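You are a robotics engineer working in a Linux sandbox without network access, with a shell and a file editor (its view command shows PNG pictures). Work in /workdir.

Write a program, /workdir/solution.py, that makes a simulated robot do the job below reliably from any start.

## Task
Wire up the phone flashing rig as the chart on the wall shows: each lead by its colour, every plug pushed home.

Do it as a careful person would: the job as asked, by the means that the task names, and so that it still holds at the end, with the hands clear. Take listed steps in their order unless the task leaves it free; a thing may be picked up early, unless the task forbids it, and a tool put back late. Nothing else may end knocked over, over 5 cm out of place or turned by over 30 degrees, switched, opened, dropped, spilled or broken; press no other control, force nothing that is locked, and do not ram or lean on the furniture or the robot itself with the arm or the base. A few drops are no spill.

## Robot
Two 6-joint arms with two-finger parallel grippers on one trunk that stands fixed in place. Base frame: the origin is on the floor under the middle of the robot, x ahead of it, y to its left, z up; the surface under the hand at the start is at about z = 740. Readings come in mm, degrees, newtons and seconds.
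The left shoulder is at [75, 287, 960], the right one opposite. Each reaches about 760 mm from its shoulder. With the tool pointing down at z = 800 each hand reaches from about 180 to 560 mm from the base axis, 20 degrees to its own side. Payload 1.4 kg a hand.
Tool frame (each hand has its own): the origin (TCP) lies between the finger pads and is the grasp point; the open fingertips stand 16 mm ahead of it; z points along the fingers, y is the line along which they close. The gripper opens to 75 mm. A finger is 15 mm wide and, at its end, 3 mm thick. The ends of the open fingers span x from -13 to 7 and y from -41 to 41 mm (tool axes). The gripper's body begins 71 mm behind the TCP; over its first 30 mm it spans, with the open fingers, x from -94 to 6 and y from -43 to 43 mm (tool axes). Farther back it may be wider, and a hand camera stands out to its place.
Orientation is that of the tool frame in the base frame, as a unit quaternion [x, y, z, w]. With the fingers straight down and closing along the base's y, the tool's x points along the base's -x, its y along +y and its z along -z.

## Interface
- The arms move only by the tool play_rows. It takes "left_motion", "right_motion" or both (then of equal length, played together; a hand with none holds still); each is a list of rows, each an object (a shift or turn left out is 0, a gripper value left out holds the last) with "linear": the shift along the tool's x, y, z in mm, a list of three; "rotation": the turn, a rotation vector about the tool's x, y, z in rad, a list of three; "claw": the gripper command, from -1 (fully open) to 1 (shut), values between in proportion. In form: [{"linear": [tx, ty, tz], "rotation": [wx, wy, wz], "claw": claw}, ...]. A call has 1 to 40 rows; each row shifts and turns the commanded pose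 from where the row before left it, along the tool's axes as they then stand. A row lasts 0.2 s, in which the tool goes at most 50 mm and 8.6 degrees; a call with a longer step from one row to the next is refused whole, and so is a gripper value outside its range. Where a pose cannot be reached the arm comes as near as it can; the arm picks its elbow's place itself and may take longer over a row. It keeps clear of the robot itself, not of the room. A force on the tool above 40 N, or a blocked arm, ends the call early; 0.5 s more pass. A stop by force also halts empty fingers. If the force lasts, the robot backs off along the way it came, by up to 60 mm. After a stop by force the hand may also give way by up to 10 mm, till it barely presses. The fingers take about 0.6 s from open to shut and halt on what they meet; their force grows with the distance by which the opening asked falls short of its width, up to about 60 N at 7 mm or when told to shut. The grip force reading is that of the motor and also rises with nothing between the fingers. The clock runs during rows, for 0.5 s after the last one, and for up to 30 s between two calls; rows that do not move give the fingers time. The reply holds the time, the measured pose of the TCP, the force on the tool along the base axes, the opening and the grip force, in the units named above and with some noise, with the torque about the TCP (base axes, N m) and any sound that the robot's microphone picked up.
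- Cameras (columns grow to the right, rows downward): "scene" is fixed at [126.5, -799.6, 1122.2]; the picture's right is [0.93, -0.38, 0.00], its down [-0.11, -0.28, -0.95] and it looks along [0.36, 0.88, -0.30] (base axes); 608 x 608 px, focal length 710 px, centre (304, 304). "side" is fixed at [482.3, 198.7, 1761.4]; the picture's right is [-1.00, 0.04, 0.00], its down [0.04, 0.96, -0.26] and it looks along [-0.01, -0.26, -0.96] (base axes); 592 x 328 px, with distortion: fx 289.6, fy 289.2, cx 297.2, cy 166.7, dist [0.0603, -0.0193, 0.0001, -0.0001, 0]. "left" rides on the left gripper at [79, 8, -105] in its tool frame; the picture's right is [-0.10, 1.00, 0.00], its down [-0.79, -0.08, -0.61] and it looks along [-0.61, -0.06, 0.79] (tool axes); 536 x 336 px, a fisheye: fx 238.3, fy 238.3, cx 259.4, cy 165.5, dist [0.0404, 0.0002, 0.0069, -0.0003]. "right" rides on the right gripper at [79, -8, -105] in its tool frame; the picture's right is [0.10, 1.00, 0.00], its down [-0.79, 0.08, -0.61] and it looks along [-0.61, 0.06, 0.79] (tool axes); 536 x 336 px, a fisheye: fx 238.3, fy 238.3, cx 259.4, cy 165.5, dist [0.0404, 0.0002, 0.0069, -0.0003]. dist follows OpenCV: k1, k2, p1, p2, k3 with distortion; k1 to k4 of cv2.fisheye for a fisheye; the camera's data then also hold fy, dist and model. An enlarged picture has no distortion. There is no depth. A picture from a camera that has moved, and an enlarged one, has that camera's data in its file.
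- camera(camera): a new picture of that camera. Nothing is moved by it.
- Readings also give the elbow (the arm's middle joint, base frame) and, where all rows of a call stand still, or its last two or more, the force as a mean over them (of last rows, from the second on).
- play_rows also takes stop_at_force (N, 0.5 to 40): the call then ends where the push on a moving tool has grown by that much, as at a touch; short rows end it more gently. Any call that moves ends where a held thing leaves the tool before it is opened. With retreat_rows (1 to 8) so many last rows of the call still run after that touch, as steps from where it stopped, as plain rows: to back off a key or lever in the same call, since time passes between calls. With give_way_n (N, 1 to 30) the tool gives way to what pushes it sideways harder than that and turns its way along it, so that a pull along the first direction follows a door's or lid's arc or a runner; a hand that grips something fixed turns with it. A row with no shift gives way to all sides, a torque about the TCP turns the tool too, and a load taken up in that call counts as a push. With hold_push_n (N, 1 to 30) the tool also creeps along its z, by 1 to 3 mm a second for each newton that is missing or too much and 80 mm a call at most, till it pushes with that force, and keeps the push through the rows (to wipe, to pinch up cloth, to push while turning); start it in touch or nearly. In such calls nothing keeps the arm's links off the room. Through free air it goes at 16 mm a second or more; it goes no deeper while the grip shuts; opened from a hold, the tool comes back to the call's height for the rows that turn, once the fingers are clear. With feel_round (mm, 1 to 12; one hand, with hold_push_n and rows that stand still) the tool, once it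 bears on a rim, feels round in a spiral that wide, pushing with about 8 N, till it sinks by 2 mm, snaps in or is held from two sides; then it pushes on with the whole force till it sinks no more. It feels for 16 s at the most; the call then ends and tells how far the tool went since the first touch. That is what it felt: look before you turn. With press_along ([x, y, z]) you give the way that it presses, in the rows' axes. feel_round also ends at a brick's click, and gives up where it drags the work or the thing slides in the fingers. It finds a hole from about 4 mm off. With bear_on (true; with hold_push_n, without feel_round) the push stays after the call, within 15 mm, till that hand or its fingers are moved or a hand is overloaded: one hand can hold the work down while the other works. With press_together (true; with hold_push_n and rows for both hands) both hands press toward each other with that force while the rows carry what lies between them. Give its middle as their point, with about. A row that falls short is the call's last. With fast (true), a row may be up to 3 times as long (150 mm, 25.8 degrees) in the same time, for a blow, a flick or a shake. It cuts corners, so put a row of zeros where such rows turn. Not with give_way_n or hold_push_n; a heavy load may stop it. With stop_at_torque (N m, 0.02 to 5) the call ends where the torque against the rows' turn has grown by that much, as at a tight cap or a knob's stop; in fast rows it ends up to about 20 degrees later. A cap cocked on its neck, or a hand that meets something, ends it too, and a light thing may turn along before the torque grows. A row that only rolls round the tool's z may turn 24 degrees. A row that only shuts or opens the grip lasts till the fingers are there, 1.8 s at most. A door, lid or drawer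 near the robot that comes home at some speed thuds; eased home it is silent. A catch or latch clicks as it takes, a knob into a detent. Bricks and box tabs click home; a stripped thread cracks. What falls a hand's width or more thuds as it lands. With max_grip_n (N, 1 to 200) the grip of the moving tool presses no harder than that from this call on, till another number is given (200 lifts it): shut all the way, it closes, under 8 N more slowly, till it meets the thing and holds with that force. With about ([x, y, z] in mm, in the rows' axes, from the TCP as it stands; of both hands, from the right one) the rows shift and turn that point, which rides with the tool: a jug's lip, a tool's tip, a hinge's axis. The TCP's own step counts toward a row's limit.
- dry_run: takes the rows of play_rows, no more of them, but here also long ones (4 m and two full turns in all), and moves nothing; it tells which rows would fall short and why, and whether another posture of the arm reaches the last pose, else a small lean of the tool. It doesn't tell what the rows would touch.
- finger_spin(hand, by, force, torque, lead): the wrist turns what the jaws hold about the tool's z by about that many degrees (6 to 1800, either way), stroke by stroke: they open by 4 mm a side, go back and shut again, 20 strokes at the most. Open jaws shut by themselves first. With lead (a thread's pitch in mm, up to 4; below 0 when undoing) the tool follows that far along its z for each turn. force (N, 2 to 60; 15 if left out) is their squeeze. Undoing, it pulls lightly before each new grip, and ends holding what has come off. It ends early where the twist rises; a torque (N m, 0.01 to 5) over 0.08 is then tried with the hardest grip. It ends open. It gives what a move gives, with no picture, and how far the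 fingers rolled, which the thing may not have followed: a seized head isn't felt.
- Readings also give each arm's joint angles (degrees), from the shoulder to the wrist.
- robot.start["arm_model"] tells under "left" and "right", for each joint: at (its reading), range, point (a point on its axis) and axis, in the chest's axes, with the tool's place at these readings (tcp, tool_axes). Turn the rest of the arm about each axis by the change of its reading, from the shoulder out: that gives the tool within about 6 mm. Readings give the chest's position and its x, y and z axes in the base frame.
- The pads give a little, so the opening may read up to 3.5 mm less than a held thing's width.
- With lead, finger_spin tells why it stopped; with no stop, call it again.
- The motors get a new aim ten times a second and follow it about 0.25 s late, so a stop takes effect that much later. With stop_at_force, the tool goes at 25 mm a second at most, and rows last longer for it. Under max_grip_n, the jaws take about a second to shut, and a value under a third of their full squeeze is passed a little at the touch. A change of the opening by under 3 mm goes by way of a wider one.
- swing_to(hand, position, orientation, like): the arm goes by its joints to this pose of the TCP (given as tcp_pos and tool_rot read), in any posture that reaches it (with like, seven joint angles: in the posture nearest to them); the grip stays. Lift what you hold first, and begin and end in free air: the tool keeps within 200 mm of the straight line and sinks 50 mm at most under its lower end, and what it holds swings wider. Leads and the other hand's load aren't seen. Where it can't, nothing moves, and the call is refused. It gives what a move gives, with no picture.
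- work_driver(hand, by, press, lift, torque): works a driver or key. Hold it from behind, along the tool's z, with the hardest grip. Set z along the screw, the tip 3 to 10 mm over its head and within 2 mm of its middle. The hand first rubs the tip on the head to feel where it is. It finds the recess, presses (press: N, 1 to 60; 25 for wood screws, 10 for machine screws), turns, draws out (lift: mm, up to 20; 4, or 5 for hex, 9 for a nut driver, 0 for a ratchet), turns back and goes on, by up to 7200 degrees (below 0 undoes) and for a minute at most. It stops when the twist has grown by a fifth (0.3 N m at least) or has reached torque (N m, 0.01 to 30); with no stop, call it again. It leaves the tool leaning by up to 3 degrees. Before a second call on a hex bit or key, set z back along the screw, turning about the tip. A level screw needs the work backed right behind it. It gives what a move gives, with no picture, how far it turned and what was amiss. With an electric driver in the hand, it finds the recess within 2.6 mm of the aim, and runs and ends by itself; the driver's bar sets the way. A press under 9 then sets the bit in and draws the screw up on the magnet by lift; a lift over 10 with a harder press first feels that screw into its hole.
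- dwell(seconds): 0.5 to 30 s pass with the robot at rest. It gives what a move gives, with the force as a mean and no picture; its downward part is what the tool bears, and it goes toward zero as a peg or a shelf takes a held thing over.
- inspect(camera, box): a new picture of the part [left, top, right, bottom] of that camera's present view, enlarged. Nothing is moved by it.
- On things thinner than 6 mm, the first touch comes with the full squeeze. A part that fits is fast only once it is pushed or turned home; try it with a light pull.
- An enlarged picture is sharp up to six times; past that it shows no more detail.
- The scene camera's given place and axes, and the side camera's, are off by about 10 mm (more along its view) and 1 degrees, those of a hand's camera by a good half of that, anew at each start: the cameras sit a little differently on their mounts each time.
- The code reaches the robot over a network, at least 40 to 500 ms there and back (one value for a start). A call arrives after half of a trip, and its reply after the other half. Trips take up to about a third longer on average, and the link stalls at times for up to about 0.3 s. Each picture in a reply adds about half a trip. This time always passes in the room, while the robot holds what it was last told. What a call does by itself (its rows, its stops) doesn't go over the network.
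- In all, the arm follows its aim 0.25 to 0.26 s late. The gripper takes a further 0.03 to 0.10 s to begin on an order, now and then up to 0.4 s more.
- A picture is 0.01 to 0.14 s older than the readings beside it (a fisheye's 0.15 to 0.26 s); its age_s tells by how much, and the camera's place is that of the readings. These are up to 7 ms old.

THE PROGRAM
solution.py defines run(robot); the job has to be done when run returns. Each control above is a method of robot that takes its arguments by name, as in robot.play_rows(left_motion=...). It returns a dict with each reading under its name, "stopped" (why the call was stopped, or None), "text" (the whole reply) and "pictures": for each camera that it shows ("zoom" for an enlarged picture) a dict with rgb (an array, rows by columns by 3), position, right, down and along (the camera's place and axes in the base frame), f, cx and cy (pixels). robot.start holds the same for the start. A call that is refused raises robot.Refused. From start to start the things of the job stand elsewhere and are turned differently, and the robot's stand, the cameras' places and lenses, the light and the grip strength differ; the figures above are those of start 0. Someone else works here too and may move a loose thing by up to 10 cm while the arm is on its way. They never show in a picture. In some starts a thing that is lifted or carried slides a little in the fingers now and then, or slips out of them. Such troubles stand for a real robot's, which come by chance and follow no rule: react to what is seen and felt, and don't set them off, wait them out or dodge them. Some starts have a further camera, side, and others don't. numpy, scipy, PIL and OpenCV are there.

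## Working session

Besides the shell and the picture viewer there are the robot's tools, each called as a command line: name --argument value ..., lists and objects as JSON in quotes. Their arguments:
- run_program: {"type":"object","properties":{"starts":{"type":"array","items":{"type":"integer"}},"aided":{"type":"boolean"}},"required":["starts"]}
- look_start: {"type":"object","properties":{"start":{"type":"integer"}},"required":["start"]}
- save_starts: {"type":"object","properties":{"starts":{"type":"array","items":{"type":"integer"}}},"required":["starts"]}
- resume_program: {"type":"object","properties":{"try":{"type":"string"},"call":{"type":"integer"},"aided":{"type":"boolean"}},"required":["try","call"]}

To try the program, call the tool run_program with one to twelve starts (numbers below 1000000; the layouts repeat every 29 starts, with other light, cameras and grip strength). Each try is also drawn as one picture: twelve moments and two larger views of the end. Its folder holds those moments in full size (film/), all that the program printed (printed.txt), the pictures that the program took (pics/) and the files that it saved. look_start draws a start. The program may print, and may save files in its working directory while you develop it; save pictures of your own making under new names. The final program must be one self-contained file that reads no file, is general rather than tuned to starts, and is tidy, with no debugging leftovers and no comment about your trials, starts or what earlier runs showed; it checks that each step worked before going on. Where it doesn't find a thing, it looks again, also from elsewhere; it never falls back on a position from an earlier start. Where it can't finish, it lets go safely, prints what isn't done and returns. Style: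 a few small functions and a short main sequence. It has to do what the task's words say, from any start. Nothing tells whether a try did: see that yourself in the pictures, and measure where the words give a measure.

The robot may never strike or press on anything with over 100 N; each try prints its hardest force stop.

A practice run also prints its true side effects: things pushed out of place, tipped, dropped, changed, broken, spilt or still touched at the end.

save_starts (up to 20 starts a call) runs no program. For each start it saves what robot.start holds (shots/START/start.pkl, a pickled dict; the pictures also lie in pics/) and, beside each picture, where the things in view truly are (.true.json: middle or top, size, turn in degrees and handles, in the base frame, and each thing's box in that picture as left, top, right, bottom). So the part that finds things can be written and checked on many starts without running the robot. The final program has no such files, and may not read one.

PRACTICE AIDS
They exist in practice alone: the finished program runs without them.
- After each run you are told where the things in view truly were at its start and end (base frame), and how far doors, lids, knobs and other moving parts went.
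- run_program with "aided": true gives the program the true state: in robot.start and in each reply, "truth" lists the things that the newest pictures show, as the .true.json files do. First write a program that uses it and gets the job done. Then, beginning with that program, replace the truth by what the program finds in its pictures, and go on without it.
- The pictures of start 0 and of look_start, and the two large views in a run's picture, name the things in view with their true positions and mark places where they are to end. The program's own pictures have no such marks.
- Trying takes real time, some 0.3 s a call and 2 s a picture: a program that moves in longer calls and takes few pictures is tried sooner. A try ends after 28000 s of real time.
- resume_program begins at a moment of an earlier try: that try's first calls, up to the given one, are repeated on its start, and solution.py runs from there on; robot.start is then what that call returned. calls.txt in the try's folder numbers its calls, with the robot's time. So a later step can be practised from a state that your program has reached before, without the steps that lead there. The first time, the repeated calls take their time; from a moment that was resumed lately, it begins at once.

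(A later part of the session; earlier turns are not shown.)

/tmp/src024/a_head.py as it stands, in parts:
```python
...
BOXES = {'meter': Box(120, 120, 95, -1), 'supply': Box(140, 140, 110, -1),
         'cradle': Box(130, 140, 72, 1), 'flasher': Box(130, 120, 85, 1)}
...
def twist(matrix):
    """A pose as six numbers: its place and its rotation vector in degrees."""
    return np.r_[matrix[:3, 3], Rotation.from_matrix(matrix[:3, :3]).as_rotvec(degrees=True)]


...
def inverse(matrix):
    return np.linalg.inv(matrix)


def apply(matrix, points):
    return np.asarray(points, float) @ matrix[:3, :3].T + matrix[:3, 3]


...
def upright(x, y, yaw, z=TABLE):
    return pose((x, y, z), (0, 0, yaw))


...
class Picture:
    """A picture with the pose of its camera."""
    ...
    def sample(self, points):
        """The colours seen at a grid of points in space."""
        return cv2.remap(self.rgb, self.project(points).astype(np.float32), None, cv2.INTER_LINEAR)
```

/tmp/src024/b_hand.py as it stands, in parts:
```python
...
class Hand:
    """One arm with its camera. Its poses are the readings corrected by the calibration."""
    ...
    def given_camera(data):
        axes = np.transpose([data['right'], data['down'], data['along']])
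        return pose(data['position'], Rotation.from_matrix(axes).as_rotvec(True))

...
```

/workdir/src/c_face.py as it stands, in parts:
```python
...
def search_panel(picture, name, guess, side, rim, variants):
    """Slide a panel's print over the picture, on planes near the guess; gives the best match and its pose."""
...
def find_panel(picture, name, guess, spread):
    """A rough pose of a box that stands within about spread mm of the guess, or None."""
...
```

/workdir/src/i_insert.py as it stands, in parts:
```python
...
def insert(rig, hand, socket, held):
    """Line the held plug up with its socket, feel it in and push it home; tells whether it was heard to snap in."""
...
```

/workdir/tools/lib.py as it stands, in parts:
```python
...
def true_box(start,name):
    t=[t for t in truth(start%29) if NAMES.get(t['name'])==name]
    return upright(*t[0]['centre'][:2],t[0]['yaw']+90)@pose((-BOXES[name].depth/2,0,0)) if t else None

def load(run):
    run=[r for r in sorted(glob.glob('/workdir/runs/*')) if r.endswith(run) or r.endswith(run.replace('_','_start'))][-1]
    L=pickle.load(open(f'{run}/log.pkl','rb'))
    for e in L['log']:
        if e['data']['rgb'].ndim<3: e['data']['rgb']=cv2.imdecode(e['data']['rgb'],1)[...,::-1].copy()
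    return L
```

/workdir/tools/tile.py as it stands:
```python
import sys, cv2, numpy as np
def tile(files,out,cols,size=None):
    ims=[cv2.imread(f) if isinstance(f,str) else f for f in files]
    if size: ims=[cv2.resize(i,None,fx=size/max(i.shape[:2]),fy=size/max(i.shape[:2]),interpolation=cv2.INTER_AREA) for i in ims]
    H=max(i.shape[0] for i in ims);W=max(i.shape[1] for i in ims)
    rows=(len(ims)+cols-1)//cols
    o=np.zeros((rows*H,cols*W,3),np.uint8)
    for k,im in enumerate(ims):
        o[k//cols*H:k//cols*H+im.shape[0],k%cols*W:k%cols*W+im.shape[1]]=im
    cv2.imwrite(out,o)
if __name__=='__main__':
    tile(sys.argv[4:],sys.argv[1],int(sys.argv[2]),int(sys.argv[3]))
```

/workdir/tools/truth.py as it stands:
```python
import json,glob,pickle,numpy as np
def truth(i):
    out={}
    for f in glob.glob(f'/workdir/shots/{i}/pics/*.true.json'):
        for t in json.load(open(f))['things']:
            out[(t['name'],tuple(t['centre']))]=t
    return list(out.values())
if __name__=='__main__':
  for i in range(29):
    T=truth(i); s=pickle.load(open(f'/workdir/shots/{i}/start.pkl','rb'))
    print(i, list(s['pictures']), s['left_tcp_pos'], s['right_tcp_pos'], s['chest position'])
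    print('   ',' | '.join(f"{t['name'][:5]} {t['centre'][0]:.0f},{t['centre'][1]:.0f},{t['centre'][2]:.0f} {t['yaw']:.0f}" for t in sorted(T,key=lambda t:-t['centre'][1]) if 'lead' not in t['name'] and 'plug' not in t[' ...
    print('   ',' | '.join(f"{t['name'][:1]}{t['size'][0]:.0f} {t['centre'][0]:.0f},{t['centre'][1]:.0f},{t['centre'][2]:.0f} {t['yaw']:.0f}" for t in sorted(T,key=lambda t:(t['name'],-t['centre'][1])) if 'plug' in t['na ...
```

```bash
cd /workdir && cat tools/story.py; ls runs/026_start36 runs/026_start36/pics; cat runs/026_start36/printed.txt; cat runs/026_start36/calls.txt | tail -20
```

```text
import sys,glob,re
for d in sorted(glob.glob(f'/workdir/runs/{sys.argv[1]}_*'),key=lambda d:int(d.split('start')[-1])):
    out=[]; chk=None
    for l in open(d+'/notes.txt'):
        l=re.sub(r'\[(cp)?\d+( \w+)?\] ','',l)
        if '===== check' in l:
            if not chk: out.append('| check@'+l.split(' t=')[1].split('.')[0])
            chk=l.split(' t=')[0].split()[-1]
        elif l.startswith('seat'):
            if float(l.split()[-1])>.6 or float(l.split()[-3])<.6: out.append(f'{chk}:{l.split()[-1]}/{l.split()[-3]}')
        elif '=====' in l: chk=None; out.append('| '+l.split(' t=')[0].split()[-1]+'@'+l.split(' t=')[1].split('.')[0])
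        elif l.startswith('TROUBLE'): out.append('!'+l[8:].strip().replace('the ','').replace('fingers did not shut on plug as they should','gap')[:28])
        elif l.startswith('relay'): out.append('relay'+('B' if float(l.split()[2])>5 else 'L'))
        elif l.startswith('no relay'): out.append('norelay')
        elif l.startswith('felt'): out.append('s' if 'snap' in l else 'SANK' if 'sank' in l else 'F')
        elif l.startswith('press') and 'True' in l: out.append('s'+l.split()[1])
        elif l.startswith('part'): out.append('p')
        elif l.startswith('entered'): out.append('ent('+','.join(l.split()[1:])+')')
        elif l.startswith('reseat'): out.append('reseat')
        elif l.startswith('refound'): out.append('refound')
        elif l.startswith('HEARD') and 'snap' not in l: out.append(l.split(None,2)[2].strip().upper())
        elif l.startswith('STOP') and 'limit' in l: out.append('40N')
    print('##',d.split('start')[-1],' '.join(out),'=>',open(d+'/printed.txt').read().strip().replace('All four leads are plugged in as the chart shows.','OK')[:150])
runs/026_start36:
calls.txt
film
film.png
log.pkl
pics
printed.txt
solution.py

runs/026_start36/pics:
000_left.json
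000_left.png
000_right.json
000_right.png
000_scene.json
000_scene.png
000_side.json
000_side.png
002_zoom.json
002_zoom.png
004_zoom.json
004_zoom.png
007_zoom.json
007_zoom.png
009_zoom.json
009_zoom.png
011_left.json
011_left.png
014_left.json
014_left.png
017_left.json
017_left.png
Stopped: the cradle could not be found
Not done: orange lead to meter OUT, red lead to meter IN, red lead to supply DC, orange lead to cradle BATTERY, white lead to flasher POWER, green lead to flasher DATA, green lead to cradle PHONE, white lead to supply USB.
1 2.6 s play_rows
2 2.7 s inspect
3 4.2 s play_rows
4 4.2 s inspect
5 6.9 s play_rows
6 7.0 s inspect
7 8.4 s play_rows
8 8.5 s inspect
9 11.4 s play_rows
10 11.4 s camera
11 38.3 s play_rows
12 38.4 s camera
13 51.9 s play_rows
14 52.0 s camera
15 64.2 s play_rows
16 66.4 s play_rows
17 67.6 s play_rows
18 69.2 s play_rows
```

```bash
cd /workdir && sed -i "s#    for l in open(d+'/notes.txt'):#    for l in (open(d+'/notes.txt') if os.path.exists(d+'/notes.txt') else []):#; s/^import sys,glob,re/import sys,glob,re,os/" tools/story.py && python3 tools/story.py 026; cat tools/lib.py; python3 -c "
import cv2,numpy as np
ims=[cv2.imread(f'runs/026_start36/pics/{n}_left.png') for n in ('011','014','017')]
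cv2.imwrite('view/p.png',cv2.resize(np.vstack([cv2.rotate(i,cv2.ROTATE_180) for i in ims]),None,fx=1.5,fy=1.5,interpolation=cv2.INTER_CUBIC))"
```

```text
## 31 | OUT@138 s | IN@196 p s | DC@262 s | BATTERY@331 F ent(True,-0.23,21.14,-16.74) s | POWER@443 s | DATA@511 s | PHONE@578 p 40N s | USB@664 s | check@724 BATTERY:0.64/0.9 => OK
## 32 | OUT@141 s | IN@216 p s | DC@312 s | BATTERY@392 p s | POWER@467 s | DATA@538 F ent(True,-11.12,2.06,-20.93) s | PHONE@657 p !gap | PHONE@736 relayB p p !gap | PHONE@829 !its plug was not found | USB@892 p s | check@972 IN:0.84/0.91 | PHONE@1083 relayB p !gap | PHONE@1168 relayB p p s | check@1280 PHONE:0.77/0.89 IN:0.89/0.92 => OK
## 34 | OUT@135 F SANK None:4.67/0.91 reseat s16 | IN@288 s | DC@343 s | BATTERY@415 F ent(True,0.47,1.95,-7.64) s | POWER@522 s | DATA@589 p THUD s | PHONE@679 relayB p p s | USB@800 s | check@877 POWER:0.77/0.9 BATTERY:0.63/0.89 => OK
## 36  => Stopped: the cradle could not be found
Not done: orange lead to meter OUT, red lead to meter IN, red lead to supply DC, orange lead to cradle BATTERY,
## 37 | OUT@139 p SANK None:1.55/0.82 reseat s12 | IN@269 s | DC@330 s | BATTERY@397 s | POWER@465 s | DATA@528 p s | PHONE@607 p s | USB@681 p s | check@772 USB:1.12/0.89 reseat => OK
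## 39 | OUT@146 s | IN@212 s | DC@274 s | BATTERY@352 p s | POWER@438 relayB s | DATA@568 p F ent(True,-3.05,-4.87,-5.91) SANK refound None:3.94/0.91 reseat refound None:1.84/0.46 reseat None:5.08/0.86 | PHONE@819 p s | USB@933 p F ent(True,5.44,0.14,-5.26) SANK s24 | check@1077 DATA:5.19/0.86 reseat s20 USB:1.38/0.86 reseat => OK
## 42 | OUT@142 s | IN@203 s | DC@269 s | BATTERY@343 p s | POWER@448 s | DATA@518 relayB s | PHONE@643 F ent(True,2.77,-3.97,-14.74) F ent(True,1.9,2.13,-8.28) F ent(True,-6.08,-8.16,-15.96) F ent(True,-7.06,-5.25,-13.06) !plug would not go in | PHONE@879 !gap | PHONE@937 relayB !gap | USB@1084 p s | check@1173 BATTERY:0.9/0.88 | PHONE@1278 relayB !its plug was not found | PHONE@1383 !its plug was not found | PHONE@1438 !its plug was not found | check@1493 BATTERY:0.82/0.88 | PHONE@1592 !its plug was not found | PHONE@1651 !its plug was not found | PHONE@1708 !its plug was not found | check@1762 BATTERY:0.86/0.88 => Not done: green lead to cradle PHONE.
## 43 | OUT@135 s | IN@189 s | DC@247 s | BATTERY@315 F ent(True,3.98,0.69,-6.83) s | POWER@426 SANK s24 | DATA@518 s | PHONE@586 p s | USB@663 SANK s16 | check@741 POWER:1.06/0.89 reseat POWER:0.62/0.89 USB:0.85/0.86 => OK
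## 46 | OUT@135 s | IN@188 relayB p 40N p s | DC@292 p s | BATTERY@377 s | POWER@445 s | DATA@509 relayB p s | PHONE@618 s | USB@684 SANK s10 | check@755 USB:0.98/0.89 => OK
## 47 | OUT@136 s | IN@190 p s | DC@255 p s | BATTERY@347 F ent(True,19.46,0.21,-0.84) None:3.58/0.88 reseat s16 | POWER@480 s | DATA@543 s | PHONE@613 p s | USB@685 F ent(True,-5.6,-4.79,-14.39) s | check@795 PHONE:0.87/0.89 => OK
## 49 | OUT@136 F ent(True,2.46,1.22,-0.53) None:3.29/0.89 reseat s20 | IN@260 p s | DC@331 SANK refound None:2.3/0.9 reseat s12 None:0.74/0.9 | BATTERY@467 s | POWER@539 s | DATA@604 p !plug has turned in fingers | DATA@680 relayB p SANK refound None:-1.2/0 | DATA@816 relayB p p s | PHONE@940 p s | USB@1008 p s | check@1090 BATTERY:0.79/0.9 DC:0.79/0.91 => OK
## 51 | OUT@154 s | IN@234 s | DC@305 p s | BATTERY@404 p s | POWER@508 s | DATA@594 s | PHONE@682 relayB p s | USB@859 SANK s16 | check@965 IN:1.04/0.88 reseat IN:1.19/0.91 => OK
import glob,pickle,sys,json
sys.path.insert(0,'/workdir/tools')
exec(''.join(open(p).read() for p in sorted(glob.glob('/workdir/src/[a-y]_*.py'))).replace('@ATLAS@',open('/workdir/src/atlas.txt').read()))
from tile import tile
from truth import truth
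np.set_printoptions(precision=1,suppress=True,linewidth=200)
NAMES={'current meter':'meter','bench supply':'supply','phone cradle':'cradle','flashing unit':'flasher'}
def true_box(start,name):
    t=[t for t in truth(start%29) if NAMES.get(t['name'])==name]
    return upright(*t[0]['centre'][:2],t[0]['yaw']+90)@pose((-BOXES[name].depth/2,0,0)) if t else None

def load(run):
    run=[r for r in sorted(glob.glob('/workdir/runs/*')) if r.endswith(run) or r.endswith(run.replace('_','_start'))][-1]
    L=pickle.load(open(f'{run}/log.pkl','rb'))
    for e in L['log']:
        if e['data']['rgb'].ndim<3: e['data']['rgb']=cv2.imdecode(e['data']['rgb'],1)[...,::-1].copy()
    return L
```

View /workdir/view/p.png

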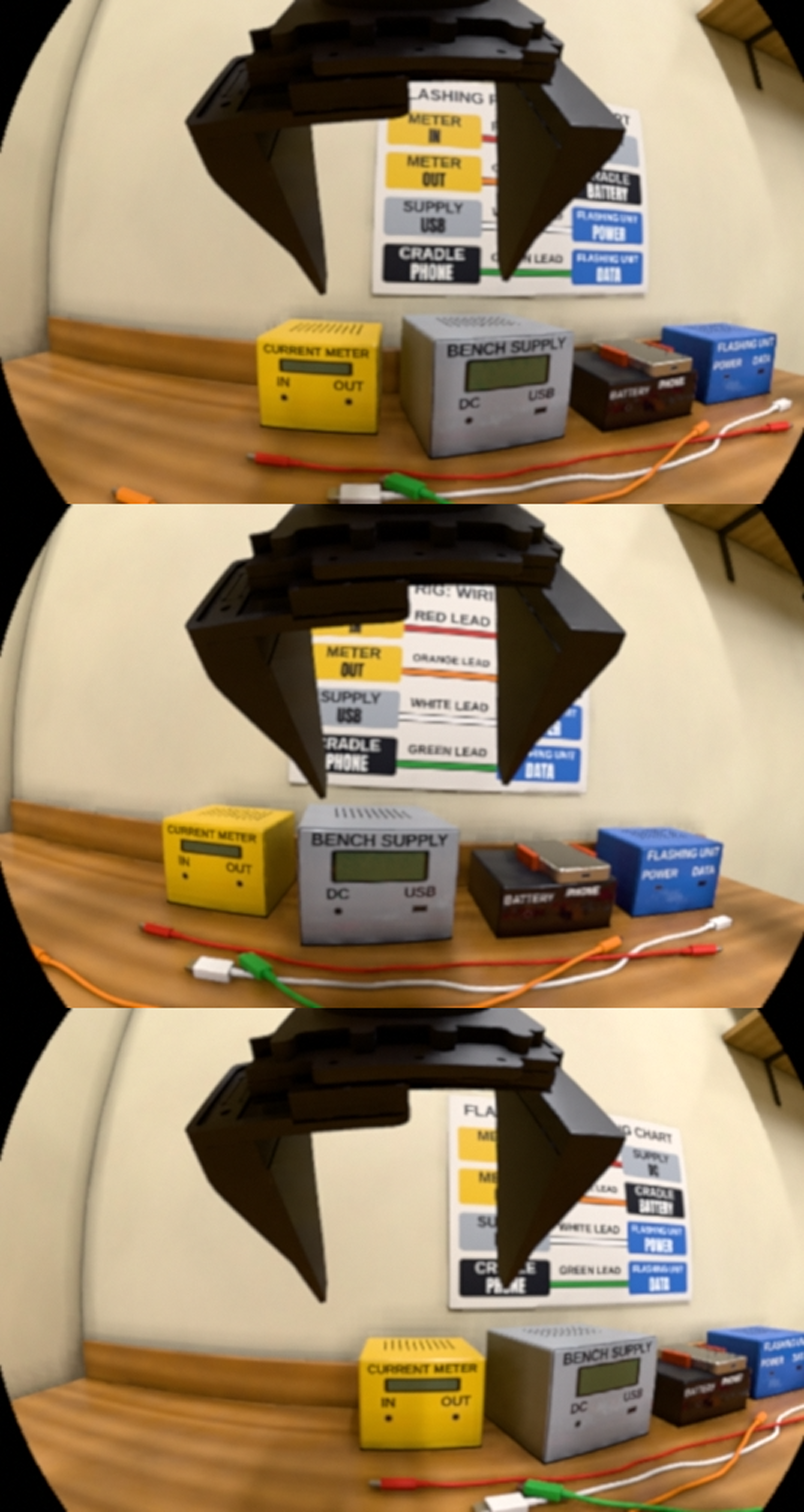

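```bash
cd /workdir && cat > /tmp/s36.py <<'EOF'
import sys; sys.path.insert(0,'tools')
from lib import *
from PIL import Image
import time
for n in ('011','014','017'):
    d=json.load(open(f'runs/026_start36/pics/{n}_left.json')); d['rgb']=np.array(Image.open(f'runs/026_start36/pics/{n}_left.png').convert('RGB'))
    if n=='011': print({k:v for k,v in d.items() if k!='rgb'})
    p=Picture(d,Hand.given_camera(d))
    for name in ('meter','supply','cradle'):
        t=time.time(); r=find_panel(p,name,upright(500,255-170*list(BOXES).index(name),0),180)
        tb=true_box(36,name)
        print(n,name,round(p.score,2),None if r is None else twist(r),twist(tb),round(time.time()-t,1), 'from truth', round(search_panel(p,name,tb,30,30,product((-12,0,12),(-4,0,4),(-8,0,8)))[0],2))
EOF
python3 /tmp/s36.py; python3 - <<'EOF'
import sys; sys.path.insert(0,'/workdir/tools')
from lib import *
for name in BOXES:
    a=np.array([twist(true_box(s,name))[[0,1,5]] for s in range(29) if true_box(s,name) is not None])
    print(name,len(a),a.min(0),a.max(0),a.mean(0))
a=np.array([[twist(inverse(true_box(s,n))@true_box(s,m))[[0,1,5]] for n,m in zip(list(BOXES),list(BOXES)[1:])] for s in range(29) if all(true_box(s,n) is not None for n in BOXES)])
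print(a.min(0),a.max(0))
EOF
```

```text
{'position': [249.3, 138.9, 905.0], 'right': [0.0569, 0.995, 0.0819], 'down': [0.0305, -0.0837, 0.996], 'along': [0.9979, -0.0542, -0.0352], 'f': 238.3, 'cx': 259.4, 'cy': 165.5, 'fy': 238.3, 'dist': [0.0404, 0.0002, 0.0069, -0.0003], 'model': 'fisheye', 'age_s': 0.185}
011 meter 0.68 [580.5 234.2 723.4   7.    0.    0. ] [559. 205. 740.   0.   0.   0.] 6.7 from truth 0.55
011 supply 0.6 [549.5  51.2 702.9   5.   -0.3   6. ] [522.1  29.8 740.    0.    0.   10. ] 7.7 from truth 0.43
011 cradle 0.05 None [ 530. -146.  740.    0.    0.    0.] 6.8 from truth 0.14
014 meter 0.07 None [559. 205. 740.   0.   0.   0.] 6.7 from truth 0.46
014 supply 0.76 [547.7  59.5 725.3   7.   -0.3   9. ] [522.1  29.8 740.    0.    0.   10. ] 7.0 from truth 0.35
014 cradle 0.43 None [ 530. -146.  740.    0.    0.    0.] 7.2 from truth 0.4
017 meter 0.7 [575.5 225.3 703.3   5.    0.    0. ] [559. 205. 740.   0.   0.   0.] 7.2 from truth 0.37
017 supply 0.08 None [522.1  29.8 740.    0.    0.   10. ] 6.9 from truth 0.14
017 cradle 0.08 None [ 530. -146.  740.    0.    0.    0.] 6.9 from truth 0.15
meter 28 [477.6 132.9  -5. ] [559.  356.5  17. ] [506.1 245.6   3.4]
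supply 28 [466.1 -23.   -6. ] [534.  192.4  10. ] [491.4  76.2   0.6]
cradle 29 [ 466.2 -192.3   -7. ] [539.  10.   8.] [495.  -94.6   0.4]
flasher 28 [ 472. -360.  -17.] [ 547.  -149.2    6. ] [ 499.  -255.6   -1.6]
[[ -44.1 -176.7  -16. ]
 [ -22.8 -190.1  -10. ]
 [ -23.1 -180.2  -21. ]] [[  18.2 -143.7   10. ]
 [  30.9 -162.1   11. ]
 [  21.9 -144.     7. ]]
```

```bash
cd /workdir && cat tools/sec.py tools/feel.py; python3 tools/sec.py 026_42 PHONE 0 | cut -c1-230
```

```text
import sys,glob,re
# sec.py RUN label [nth,nth]
f=[r for r in sorted(glob.glob('/workdir/runs/*')) if r.endswith(sys.argv[1].replace('_','_start'))][-1]
S=[s for s in open(f+'/notes.txt').read().split('=====')[1:] if sys.argv[2] in s.split('\n')[0]]
pick=[int(x) for x in sys.argv[3].split(',')] if len(sys.argv)>3 else range(len(S))
for i in pick: print('##',sys.argv[1],'\n'.join(re.sub(r' +',' ',l).replace(', ',',').replace('[ ','[')[:200] for l in S[i].splitlines() if not l.startswith('bear')))
import sys,glob,re
for lab in sys.argv[2].split(','):
  for b in sys.argv[1].split(','):
    for f in sorted(glob.glob(f'/workdir/runs/{b}_*'),key=lambda f:int(f.split('start')[1])):
        for s in open(f+'/notes.txt').read().split('=====')[1:]:
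            h=s.split('\n')[0]
            if lab not in h or 'check' in h: continue
            w=re.search(r"way \('(\w+)', \((.*?)\)",s)
            for part in s.split('held [')[1:]:
                m=re.search(r'near \[(.*?)\] \[(.*?)\].* ([\d.]+)\nfelt \[(.*?)\] (\w+) (.*?)\[.*?(\[.*?\])',part)
                if not m: continue
                a=re.search(r'after \[(.*?)\]',part)
                hd=re.match(r'(.*?)\] ([\d.]+)',part)
                sq=lambda t:re.sub(r' +',' ',t.strip()).replace(', ',',')
                print(f.split('/')[-1].replace('start',''),lab,w and w[1][0]+w[2].replace(' ',''),'held',sq(hd[1]).split()[1:5:1],hd[2],'near',sq(m[1]).split()[1:3],'F',sq(m[2]),m[3],m[5],'SANK' if 'sank' in m[6] else 'FAIL',sq(m[7]),'after',a and sq(a[1]))
## 026_42  cradle PHONE t=643.3 real=1834 cpu=117
[108 examine] examine right [(0.84,14)] [303.3 2.9 744.1 -0.8 -0.8 95.1]
way ('right',(45,0,0,0)) clutter 0 over False
[109 high] [110 low] found [-1.5 0.6 0.4] guess [302.7 2.9 743.6] fit [302.6 2.1 744.7 0.6 -0.1 95.5] 0.82
down [-0.3 -0.1 0.6 0. -0.2 0.1] [-1.5,-2.7,6.5]
[111 down] gap 12.5 [-0.7,-1.3,3.9]
lifted [-177.2 34.9 -12.4 0.9 0.5 87.3] [-0.5,0.3,-1.2] [0.03,-0.04,0.02] 12.5
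[112 lifted] way [-153.9 26.8 70.8 0.5 0.8 87.3] [0.0,0.8,0.0] [-0.02,-0.04,-0.03] 12.5
way [-49.6 -0.3 78.2 0.8 -2.7 0.2] [-1.3,-1.5,0.4] [0.02,0.01,0.03] 12.5
[113 above] panel [0. 2.4 -5. 0.4 1. -0.5] (50,51,74)
[115 held] [116 held] held [-0. 0.2 0.3 0. -0.5 0. ] 0.82
panel [-0.8 -2. 3.1 0.2 0.3 0.1] (47,48,74)
panel [-0.6 1.2 -1. -0. -0. 0.2] (56,57,74)
panel [-0.4 -0.4 0. -0.1 0.1 0. ] (53,54,74)
[cp446] near [-8.9 0. 1.3 -0.1 -2.3 -0.1] [-0.2,-1.2,0.0] [-0.01,0.0,0.0] 12.5
felt [-9.1,0.9,-0.8] None ['ch: [4.0,0.4,-0.4]']
press 10 False [-0. 0.9 0.4 -0.1 0.1 0. ] [-11.4,-3.8,0.0] [-0.08,0.2,-0.02]
let up [8. -3.1 3.8 1.3 2.4 -0.1] [-2.6,-1.9,0.7] [0.05,0.02,0.05]
after [-5. -4. -19.1 -5.5 16.2 3.6] [-2.6,-1.9,0.7] [0.05,0.02,0.05] 12.5
panel [0.6 -1.3 0.5 -0.3 -0.6 -0.4] (47,48,74)
entered True 2.77 -3.97 -14.74
[121 failed] [122 held] [123 held] held [-0. -0.1 0.3 0. -0.5 0. ] 0.84
panel [0.2 1.6 0.2 0.3 0.5 0.3] (46,47,74)
panel [0.3 -1.1 -0.2 -0. -0.1 -0. ] (56,57,74)
panel [-0.1 0.2 0.1 0.1 -0.3 0. ] (54,55,74)
[cp468] near [-9.3 0.6 1.3 -0.3 -2.4 0.1] [-1.6,-0.8,0.1] [0.01,-0.02,0.01] 12.5
felt [-10.3,0.1,0.2] None ['ch: [4.1,0.5,-0.3]']
press 10 False [0.2 0.5 -0. -0.1 0. -0.4] [-11.0,-2.6,1.3] [-0.09,0.21,-0.06]
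let up [3.3 1.8 -0.9 0.1 1.5 -0.4] [0.0,0.0,-0.2] [0.07,0.05,0.03]
after [-4.9 2.6 -13. -4.4 15.5 4.2] [0.0,0.0,-0.2] [0.07,0.05,0.03] 12.5
panel [0.3 -0.6 -0.4 -0.1 0.5 0.1] (42,45,74)
entered True 1.9 2.13 -8.28
[128 failed] [129 held] [130 held] held [-0. -0.1 -0.1 0. -0.5 0. ] 0.83
panel [-0.7 2.2 0.7 0.1 0.1 0.1] (47,49,74)
panel [0.5 -1.9 -0.6 0.1 -0.1 -0.1] (53,54,74)
panel [0.1 -0.1 -0.1 -0.1 -0.1 -0.1] (54,55,74)
[cp490] near [-8.5 1.6 1.7 0.1 -2.7 0. ] [-1.3,-0.7,-0.6] [0.0,-0.05,-0.02] 12.5
felt [-12.5,-3.7,-0.6] None ['ch: [4.2,0.7,-0.8]']
press 10 False [0.8 -0.9 0.1 0.2 1. 0.1] [-9.8,-1.1,0.2] [0.1,0.12,-0.01]
let up [13.6 -6.8 2.1 1.5 4.3 0.5] [0.2,-0.3,0.8] [0.06,-0.03,0.0]
after [-13. -7.8 -21.5 -5.1 18.3 2.5] [0.2,-0.3,0.8] [0.06,-0.03,0.0] 12.5
panel [1. 0. -0.1 -0. -0.2 0.2] (48,50,74)
entered True -6.08 -8.16 -15.96
[135 failed] [136 held] [137 held] held [-0. 0.2 0. 0. -0.5 0. ] 0.82
panel [-1.4 1.2 0.4 0. 0.3 -0.2] (46,47,74)
panel [0.7 -1.5 -0.4 -0.1 -0.1 -0.1] (55,56,74)
panel [-0.1 0.1 0.1 0.2 -0.3 0. ] (54,55,74)
[cp512] near [-9.8 -1.1 0.7 -0.1 -2.4 0.2] [-1.8,-2.0,0.6] [0.01,-0.09,-0.02] 12.5
felt [-8.9,1.5,0.2] None ['ch: [4.3,0.6,-1.2]']
STOP 514 stopped in row 6 (right hand): the arm was blocked; the commanded pose is now the measured one
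press 10 False [12.1 -0.3 -2.2 0.1 2.7 -1.5] [-0.1,1.0,0.3] [-0.03,0.06,0.04]
after [-13.6 -3.9 -17.4 -5.1 16.8 5.1] [-0.1,1.0,0.3] [-0.03,0.06,0.04] 12.5
panel [1.2 -0. 0.6 -0.1 -0. -0. ] (48,49,74)
entered True -7.06 -5.25 -13.06
[142 failed] trouble in insert the plug would not go in 12.5 [1.0,1.5,-0.2]
[143 trouble] TROUBLE the plug would not go in
```

```bash
cd /workdir && cat tools/pick.py | head -30; python3 tools/pick.py 4 400 026_42:113,115,116,119,120,121,126,128,133,135,140,142
```

```text
import sys; sys.path.insert(0,'/workdir/tools')
from lib import *
ims=[]; cols,size=int(sys.argv[1]),int(sys.argv[2])
for spec in sys.argv[3:]:
    run,idx=spec.split(':'); L=load(run)
    for i in map(int,idx.split(',')):
        e=L['log'][i]; im=np.clip(255*(e['data']['rgb']/255.)**.7,0,255).astype(np.uint8)[::-1,::-1,::-1].copy()
        if im.shape[1]>1.3*im.shape[0]: im=im[:,100:436]
        im=cv2.resize(im,(size,size),interpolation=cv2.INTER_AREA)
        cv2.putText(im,f"{run[4:]}/{i} {e['tag']}",(5,20),0,.6,(255,255,0),2); ims.append(im)
while len(ims)%cols: ims.append(0*ims[0])
cv2.imwrite('/workdir/view/p.png',np.concatenate([np.concatenate(ims[i:i+cols],1) for i in range(0,len(ims),cols)]))
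```

View /workdir/view/p.png

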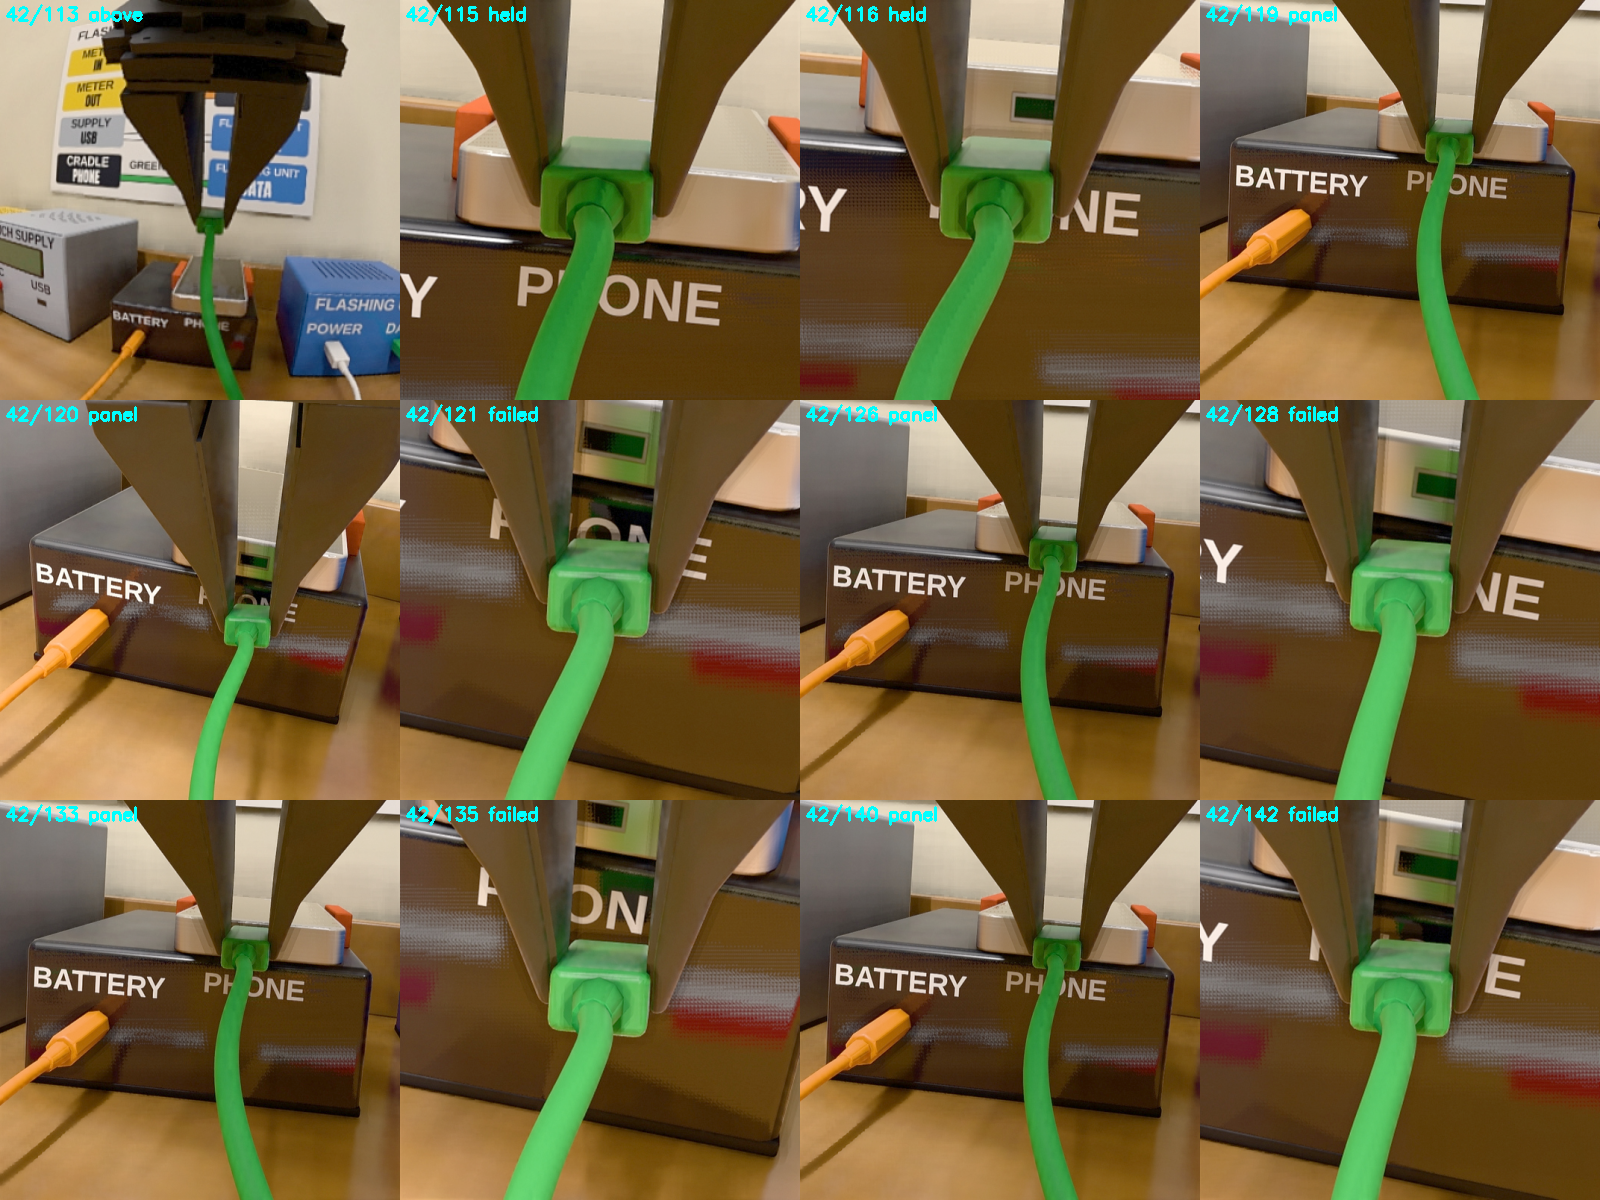

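```bash
cd /workdir && cat > /tmp/ph.py <<'EOF'
import sys; sys.path.insert(0,'tools')
from lib import *
# rectified view of the phone's socket in all pictures of the cradle panel
ims=[]
for run in sys.argv[1:]:
    L=load(run); n=0
    for i,e in enumerate(L['log']):
        if e['tag']=='panel' and e['more'][0]=='cradle' and e['more'][1] is not None and 'green' :
            place=e['more'][1]; p=Picture(e['data'],e['pose'])
            rel=apply(inverse(place),e['true'][:3,3])
            if not (-60<rel[0] and abs(rel[1]+24)<20): continue
            y,z=np.meshgrid(-23.8+12-np.arange(192)/8,63.3+9-np.arange(144)/8)
            im=p.sample(apply(place,np.dstack([0*y,y,z])))[...,::-1].copy()
            cv2.line(im,(96,0),(96,144),(0,0,255),1); cv2.line(im,(0,72),(192,72),(0,0,255),1)
            cv2.putText(im,f'{run[4:]}/{i} {rel[0]:.0f} {rel[2]:.0f}',(2,12),0,.45,(255,255,0),1)
            if n<16: ims.append(im); n+=1
    while len(ims)%8: ims.append(0*ims[0])
cv2.imwrite('view/p.png',np.vstack([np.hstack(ims[i:i+8]) for i in range(0,len(ims),8)]))
EOF
python3 /tmp/ph.py 026_42 026_43 026_46 026_47 026_31 026_34; python3 tools/feel.py 026 PHONE 2>&1 | cut -c1-220; grep -c . runs/026_start42/calls.txt
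```

```text
026_31 PHONE r45,0,0,0 held ['0.2', '1.5', '0.', '-0.5'] 0.86 near ['0.3', '1.1'] F -1.8,-0.9,0.7 12.1 snap SANK [6.1,-0.8,2.7] after -0.2 -0.1 0.1 -3.1 4.6 2.8
026_32 PHONE r45,0,0,0 held ['0.2', '1.7', '0.', '1.5'] 0.8 near ['-0.3', '2.4'] F -0.5,0.2,-0.1 12.3 snap SANK [5.6,0.6,2.0] after -1.4 0.1 0.6 -0.9 3.3 0.6
026_34 PHONE r45,-10,0,0 held ['0.2', '3.8', '0.', '-3.5'] 0.82 near ['-0.1', '1.5'] F -0.3,-0.1,-0.4 12.2 snap SANK [6.0,0.3,2.4] after -0.8 0.7 0.6 -1. 2.6 1.1
Traceback (most recent call last):
  File "/workdir/tools/feel.py", line 5, in <module>
    for s in open(f+'/notes.txt').read().split('=====')[1:]:
             ~~~~^^^^^^^^^^^^^^^^
FileNotFoundError: [Errno 2] No such file or directory: '/workdir/runs/026_start36/notes.txt'
1217
```

View /workdir/view/p.png

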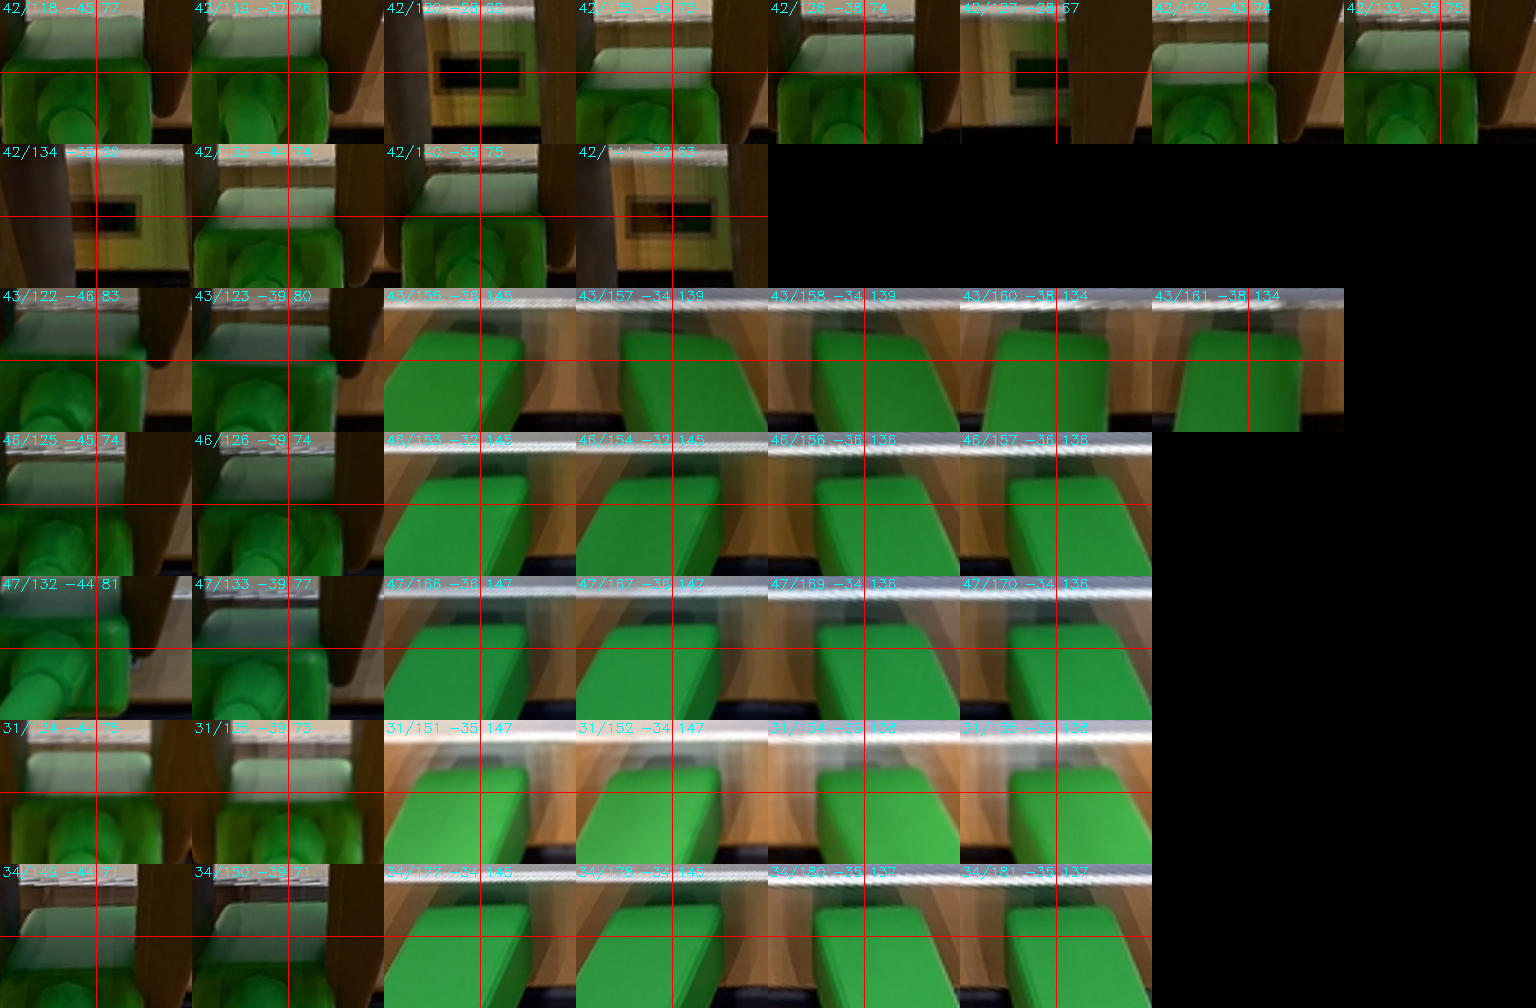

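```bash
cd /workdir && sed -i "s#for f in sorted(glob.glob(f'/workdir/runs/{b}_\*'),key#for f in sorted([g[:-10] for g in glob.glob(f'/workdir/runs/{b}_*/notes.txt')],key#" tools/feel.py && python3 tools/feel.py 026,024,023 PHONE 2>&1 | cut -c1-200; sed -n '444,450p;467,471p;489,493p;511,515p' runs/026_start42/calls.txt; cat tools/aim.py
```

```text
026_31 PHONE r45,0,0,0 held ['0.2', '1.5', '0.', '-0.5'] 0.86 near ['0.3', '1.1'] F -1.8,-0.9,0.7 12.1 snap SANK [6.1,-0.8,2.7] after -0.2 -0.1 0.1 -3.1 4.6 2.8
026_32 PHONE r45,0,0,0 held ['0.2', '1.7', '0.', '1.5'] 0.8 near ['-0.3', '2.4'] F -0.5,0.2,-0.1 12.3 snap SANK [5.6,0.6,2.0] after -1.4 0.1 0.6 -0.9 3.3 0.6
026_34 PHONE r45,-10,0,0 held ['0.2', '3.8', '0.', '-3.5'] 0.82 near ['-0.1', '1.5'] F -0.3,-0.1,-0.4 12.2 snap SANK [6.0,0.3,2.4] after -0.8 0.7 0.6 -1. 2.6 1.1
026_37 PHONE r45,0,0,0 held ['0.2', '2.5', '0.', '2.5'] 0.75 near ['-0.5', '1.2'] F -2.3,0.0,0.2 12.2 snap SANK [5.7,-0.5,1.7] after -0.4 0.3 0.3 -1.8 2.1 2.9
026_39 PHONE r45,20,0,0 held ['-0.1', '1.5', '0.', '-1.'] 0.87 near ['-1.7', '0.'] F 0.7,1.9,-0.3 12.0 snap SANK [5.9,-0.2,2.3] after 0.5 -0.7 -0.2 -2.8 3.7 3.7
026_42 PHONE r45,0,0,0 held ['0.2', '0.3', '0.', '-0.5'] 0.82 near ['0.', '1.3'] F -0.2,-1.2,0.0 12.5 None FAIL [4.0,0.4,-0.4] after -5. -4. -19.1 -5.5 16.2 3.6
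026_42 PHONE r45,0,0,0 held ['-0.1', '0.3', '0.', '-0.5'] 0.84 near ['0.6', '1.3'] F -1.6,-0.8,0.1 12.5 None FAIL [4.1,0.5,-0.3] after -4.9 2.6 -13. -4.4 15.5 4.2
026_42 PHONE r45,0,0,0 held ['-0.1', '-0.1', '0.', '-0.5'] 0.83 near ['1.6', '1.7'] F -1.3,-0.7,-0.6 12.5 None FAIL [4.2,0.7,-0.8] after -13. -7.8 -21.5 -5.1 18.3 2.5
026_42 PHONE r45,0,0,0 held ['0.2', '0.', '0.', '-0.5'] 0.82 near ['-1.1', '0.7'] F -1.8,-2.0,0.6 12.5 None FAIL [4.3,0.6,-1.2] after -13.6 -3.9 -17.4 -5.1 16.8 5.1
026_43 PHONE r45,0,0,0 held ['0.8', '-5.2', '0.', '1.5'] 0.79 near ['-0.4', '1.2'] F -1.7,-1.1,0.2 12.1 snap SANK [6.6,0.6,1.8] after 5.2 0.9 -1.6 -2. 3.9 3.2
026_46 PHONE r45,0,0,0 held ['0.2', '1.9', '0.', '-0.5'] 0.85 near ['-0.5', '0.5'] F -0.2,-0.6,0.2 11.8 snap SANK [6.1,0.8,2.5] after -0.5 0.1 0.4 -2.2 3.7 1.7
026_47 PHONE r45,10,0,0 held ['-0.1', '-1.9', '0.', '-0.5'] 0.81 near ['0.', '1.3'] F -0.8,-0.1,0.3 12.1 snap SANK [6.7,-0.9,3.1] after 0.8 -0.1 -0.2 -1.4 5.5 2.9
026_49 PHONE r45,0,0,0 held ['0.2', '-1.9', '0.', '1.'] 0.81 near ['0.3', '1.9'] F 1.1,0.3,1.5 12.3 snap SANK [5.7,0.6,0.9] after 1.2 0.4 0. -1.8 0.7 1.
026_51 PHONE r45,0,0,0 held ['0.2', '2.1', '0.', '1.'] 0.82 near ['-0.5', '1.5'] F -0.8,-0.2,-0.9 12.2 snap SANK [5.8,0.0,2.5] after -1.4 -0.1 0.7 -2.1 3.6 2.3
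024_5 PHONE r45,-10,0,0 held ['-0.5', '0.1', '0.', '3.'] 0.66 near ['-0.4', '0.1'] F -1.3,-0.6,-1.0 13.9 snap SANK [7.3,-1.2,0.4] after 0.1 -0.9 -7.1 -1.5 7.8 1.2
024_7 PHONE r45,0,0,0 held ['0.5', '-2.5', '0.', '8.'] 0.66 near ['0.4', '1.1'] F -1.0,0.4,-0.7 13.6 None FAIL [3.0,-0.1,-0.9] after -1.3 1.1 -15.7 -2.9 12.9 2.4
024_7 PHONE r45,0,0,0 held ['0.2', '0.3', '0.', '-1.'] 0.68 near ['0.1', '-0.3'] F -0.5,0.4,0.5 13.9 None FAIL [3.5,0.0,-0.9] after -3.4 -1.7 -18. -5.5 15. 2.3
024_7 PHONE r45,0,0,0 held ['-0.1', '2.', '0.', '0.'] 0.77 near ['-0.3', '0.4'] F -1.2,-0.1,1.2 12.3 snap SANK [6.9,-1.4,3.3] after -2.1 -1. 0.8 -1.5 4.3 2.1
024_14 PHONE r45,0,0,0 held ['0.8', '-2.7', '0.', '1.'] 0.81 near ['0.4', '0.4'] F -1.7,-1.1,0.0 12.1 None FAIL [4.0,-0.2,-1.0] after -2.2 7. -13.5 -3. 13.5 5.
024_14 PHONE r45,0,0,0 held ['-0.2', '-0.1', '0.', '1.5'] 0.83 near ['0.7', '-0.2'] F 0.0,0.3,0.6 12.1 snap SANK [6.8,0.3,3.1] after 4.8 0.7 -2.3 -2.7 4.7 3.6
024_17 PHONE r45,0,0,0 held ['0.1', '2.2', '0.', '0.'] 0.78 near ['-0.4', '0.5'] F 0.1,1.4,0.2 12.1 snap SANK [6.0,0.6,2.1] after -2.5 0.2 0.6 -2.1 1.9 1.1
024_18 PHONE r45,0,0,0 held ['0.2', '1.3', '0.', '0.5'] 0.87 near ['0.2', '0.1'] F -0.4,0.9,-0.4 12.1 snap SANK [6.2,-0.4,2.8] after -0.9 0.3 -0.1 -1.8 3.7 2.5
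024_20 PHONE r45,10,0,0 held ['0.2', '-0.7', '0.', '0.5'] 0.84 near ['-0.2', '-0.1'] F 1.5,1.5,-0.9 12.2 snap SANK [6.5,0.9,1.7] after 1.2 0.4 0.5 -1.4 2.2 1.3
024_21 PHONE r45,0,0,0 held ['0.2', '-0.2', '0.', '-0.5'] 0.88 near ['-0.5', '1.'] F -0.2,-0.1,1.8 12.1 snap SANK [6.1,-0.9,1.8] after 1.3 0.3 0.4 -1.5 2.1 1.5
024_22 PHONE r38,20,12,0 held ['-0.2', '1.2', '0.', '4.'] 0.72 near ['0.', '0.3'] F -3.6,-1.0,2.1 12.3 None SANK [5.4,-1.1,5.2] after 0. -8.8 1.2 -2.4 7.9 2.3
024_23 PHONE r38,10,0,0 held ['0.5', '0.6', '0.', '-2.'] 0.78 near ['0.5', '1.2'] F -0.7,0.2,0.2 12.4 snap SANK [7.0,-1.7,2.9] after 1.7 -0.3 -1. -0.9 7.1 1.9
024_24 PHONE r45,0,0,0 held ['0.2', '3.1', '0.', '-3.'] 0.83 near ['-0.9', '-0.2'] F -0.9,0.3,-0.1 12.4 snap SANK [6.0,-0.2,2.6] after -0. -0.1 0.2 -2.3 3.4 2.1
024_27 PHONE r45,0,0,0 held ['-0.2', '2.8', '0.', '-1.'] 0.82 near ['0.5', '0.2'] F -2.7,0.0,1.7 12.3 snap SANK [6.4,-1.2,2.0] after -3.8 -0.2 1.2 -2.2 1.5 1.5
024_28 PHONE r38,20,12,0 held ['-0.2', '-0.6', '0.', '2.5'] 0.72 near ['0.4', '0.3'] F -1.2,1.4,1.9 12.2 None SANK [6.9,-1.5,5.4] after -3.5 -2.2 0.8 -0.3 11.6 4.1
444 698.4 s play_rows
445 699.6 s play_rows
446 700.7 s play_rows
447 719.3 s play_rows
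448 720.8 s play_rows
449 725.3 s play_rows
450 725.5 s inspect
467 743.9 s play_rows
468 745.0 s play_rows
469 763.3 s play_rows
470 764.9 s play_rows
471 768.8 s play_rows
489 786.4 s play_rows
490 787.5 s play_rows
491 805.8 s play_rows
492 808.3 s play_rows
493 811.8 s play_rows
511 830.2 s play_rows
512 831.3 s play_rows
513 849.6 s play_rows
514 852.0 s play_rows
515 852.2 s inspect
import re,glob,sys,numpy as np
from collections import defaultdict
R=defaultdict(list)
for f in sum((glob.glob(f'/workdir/runs/{a}_*/notes.txt') for a in sys.argv[1:]),[]):
    for s in open(f).read().split('=====')[1:]:
        for k in re.finditer(r'near \[([^\]]*)\].*\nfelt \[[^\]]*\] (\S+) (.*)',s):
            v=[float(x) for x in k[1].split()]
            R[s.split()[1]].append((v[1],v[2],'s' if k[2]=='snap' else 'k' if 'sank' in k[3] else 'F'))
for k,v in R.items():
    print(k.ljust(8),' '.join(f'{y:.1f},{z:.1f}{"" if r=="s" else "*"+r}' for y,z,r in sorted(v)))
```

```bash
cd /workdir && cat tools/held.py; python3 tools/held.py 3 520 026_42:116 026_42:123 026_42:130 026_46:123 026_31:122 026_43:120 2>&1 | tail
```

```text
import sys; sys.path.insert(0,'/workdir/tools')
from lib import *
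# held.py cols size RUN:i,j  (i = first of a pair of held pictures)
ims=[]
for spec in sys.argv[3:]:
    run,idx=spec.split(':'); L=load(run)['log']
    for i in map(int,idx.split(',')):
        e,f=L[i],L[i+1]; kind=Kind(*e['more'][0][:4]); kind={11:BARREL,17:USB_A,14:USB_C}[kind.width]
        P=[Picture(g['data'],inverse(g['true'])@g['pose']) for g in (e,f)]
        seen,score=fit_held(P,kind,e['more'][1]); print(run,i,twist(inverse(e['more'][1])@seen),round(score,2))
        for p in P:
            im=np.clip(255*(p.rgb/255.)**.7,0,255).astype(np.uint8)[...,::-1].copy()
            for q in p.project(apply(seen,plug_edges(kind))).reshape(-1,2)[::2]: cv2.circle(im,tuple(np.int32(q)),1,(255,0,255),-1)
            ims.append(im[::-1,::-1][60:460,60:460].copy())
tile(ims,'/workdir/view/h.png',int(sys.argv[1]),int(sys.argv[2]))
026_42 116 [0.  0.5 4.1 0.  0.  0. ] 0.39
026_42 123 [-0.5  0.5 -4.7  0.  11.   0. ] 0.44
026_42 130 [-0.5  0.2 -4.7  0.  11.5  0. ] 0.46
026_46 123 [-0.  -0.5  2.   0.  -0.5  0. ] 0.52
026_31 122 [-0.7  0.8 -4.5  0.  13.   0. ] 0.51
026_43 120 [-0.  -0.8  1.8  0.   0.5  0. ] 0.51
```

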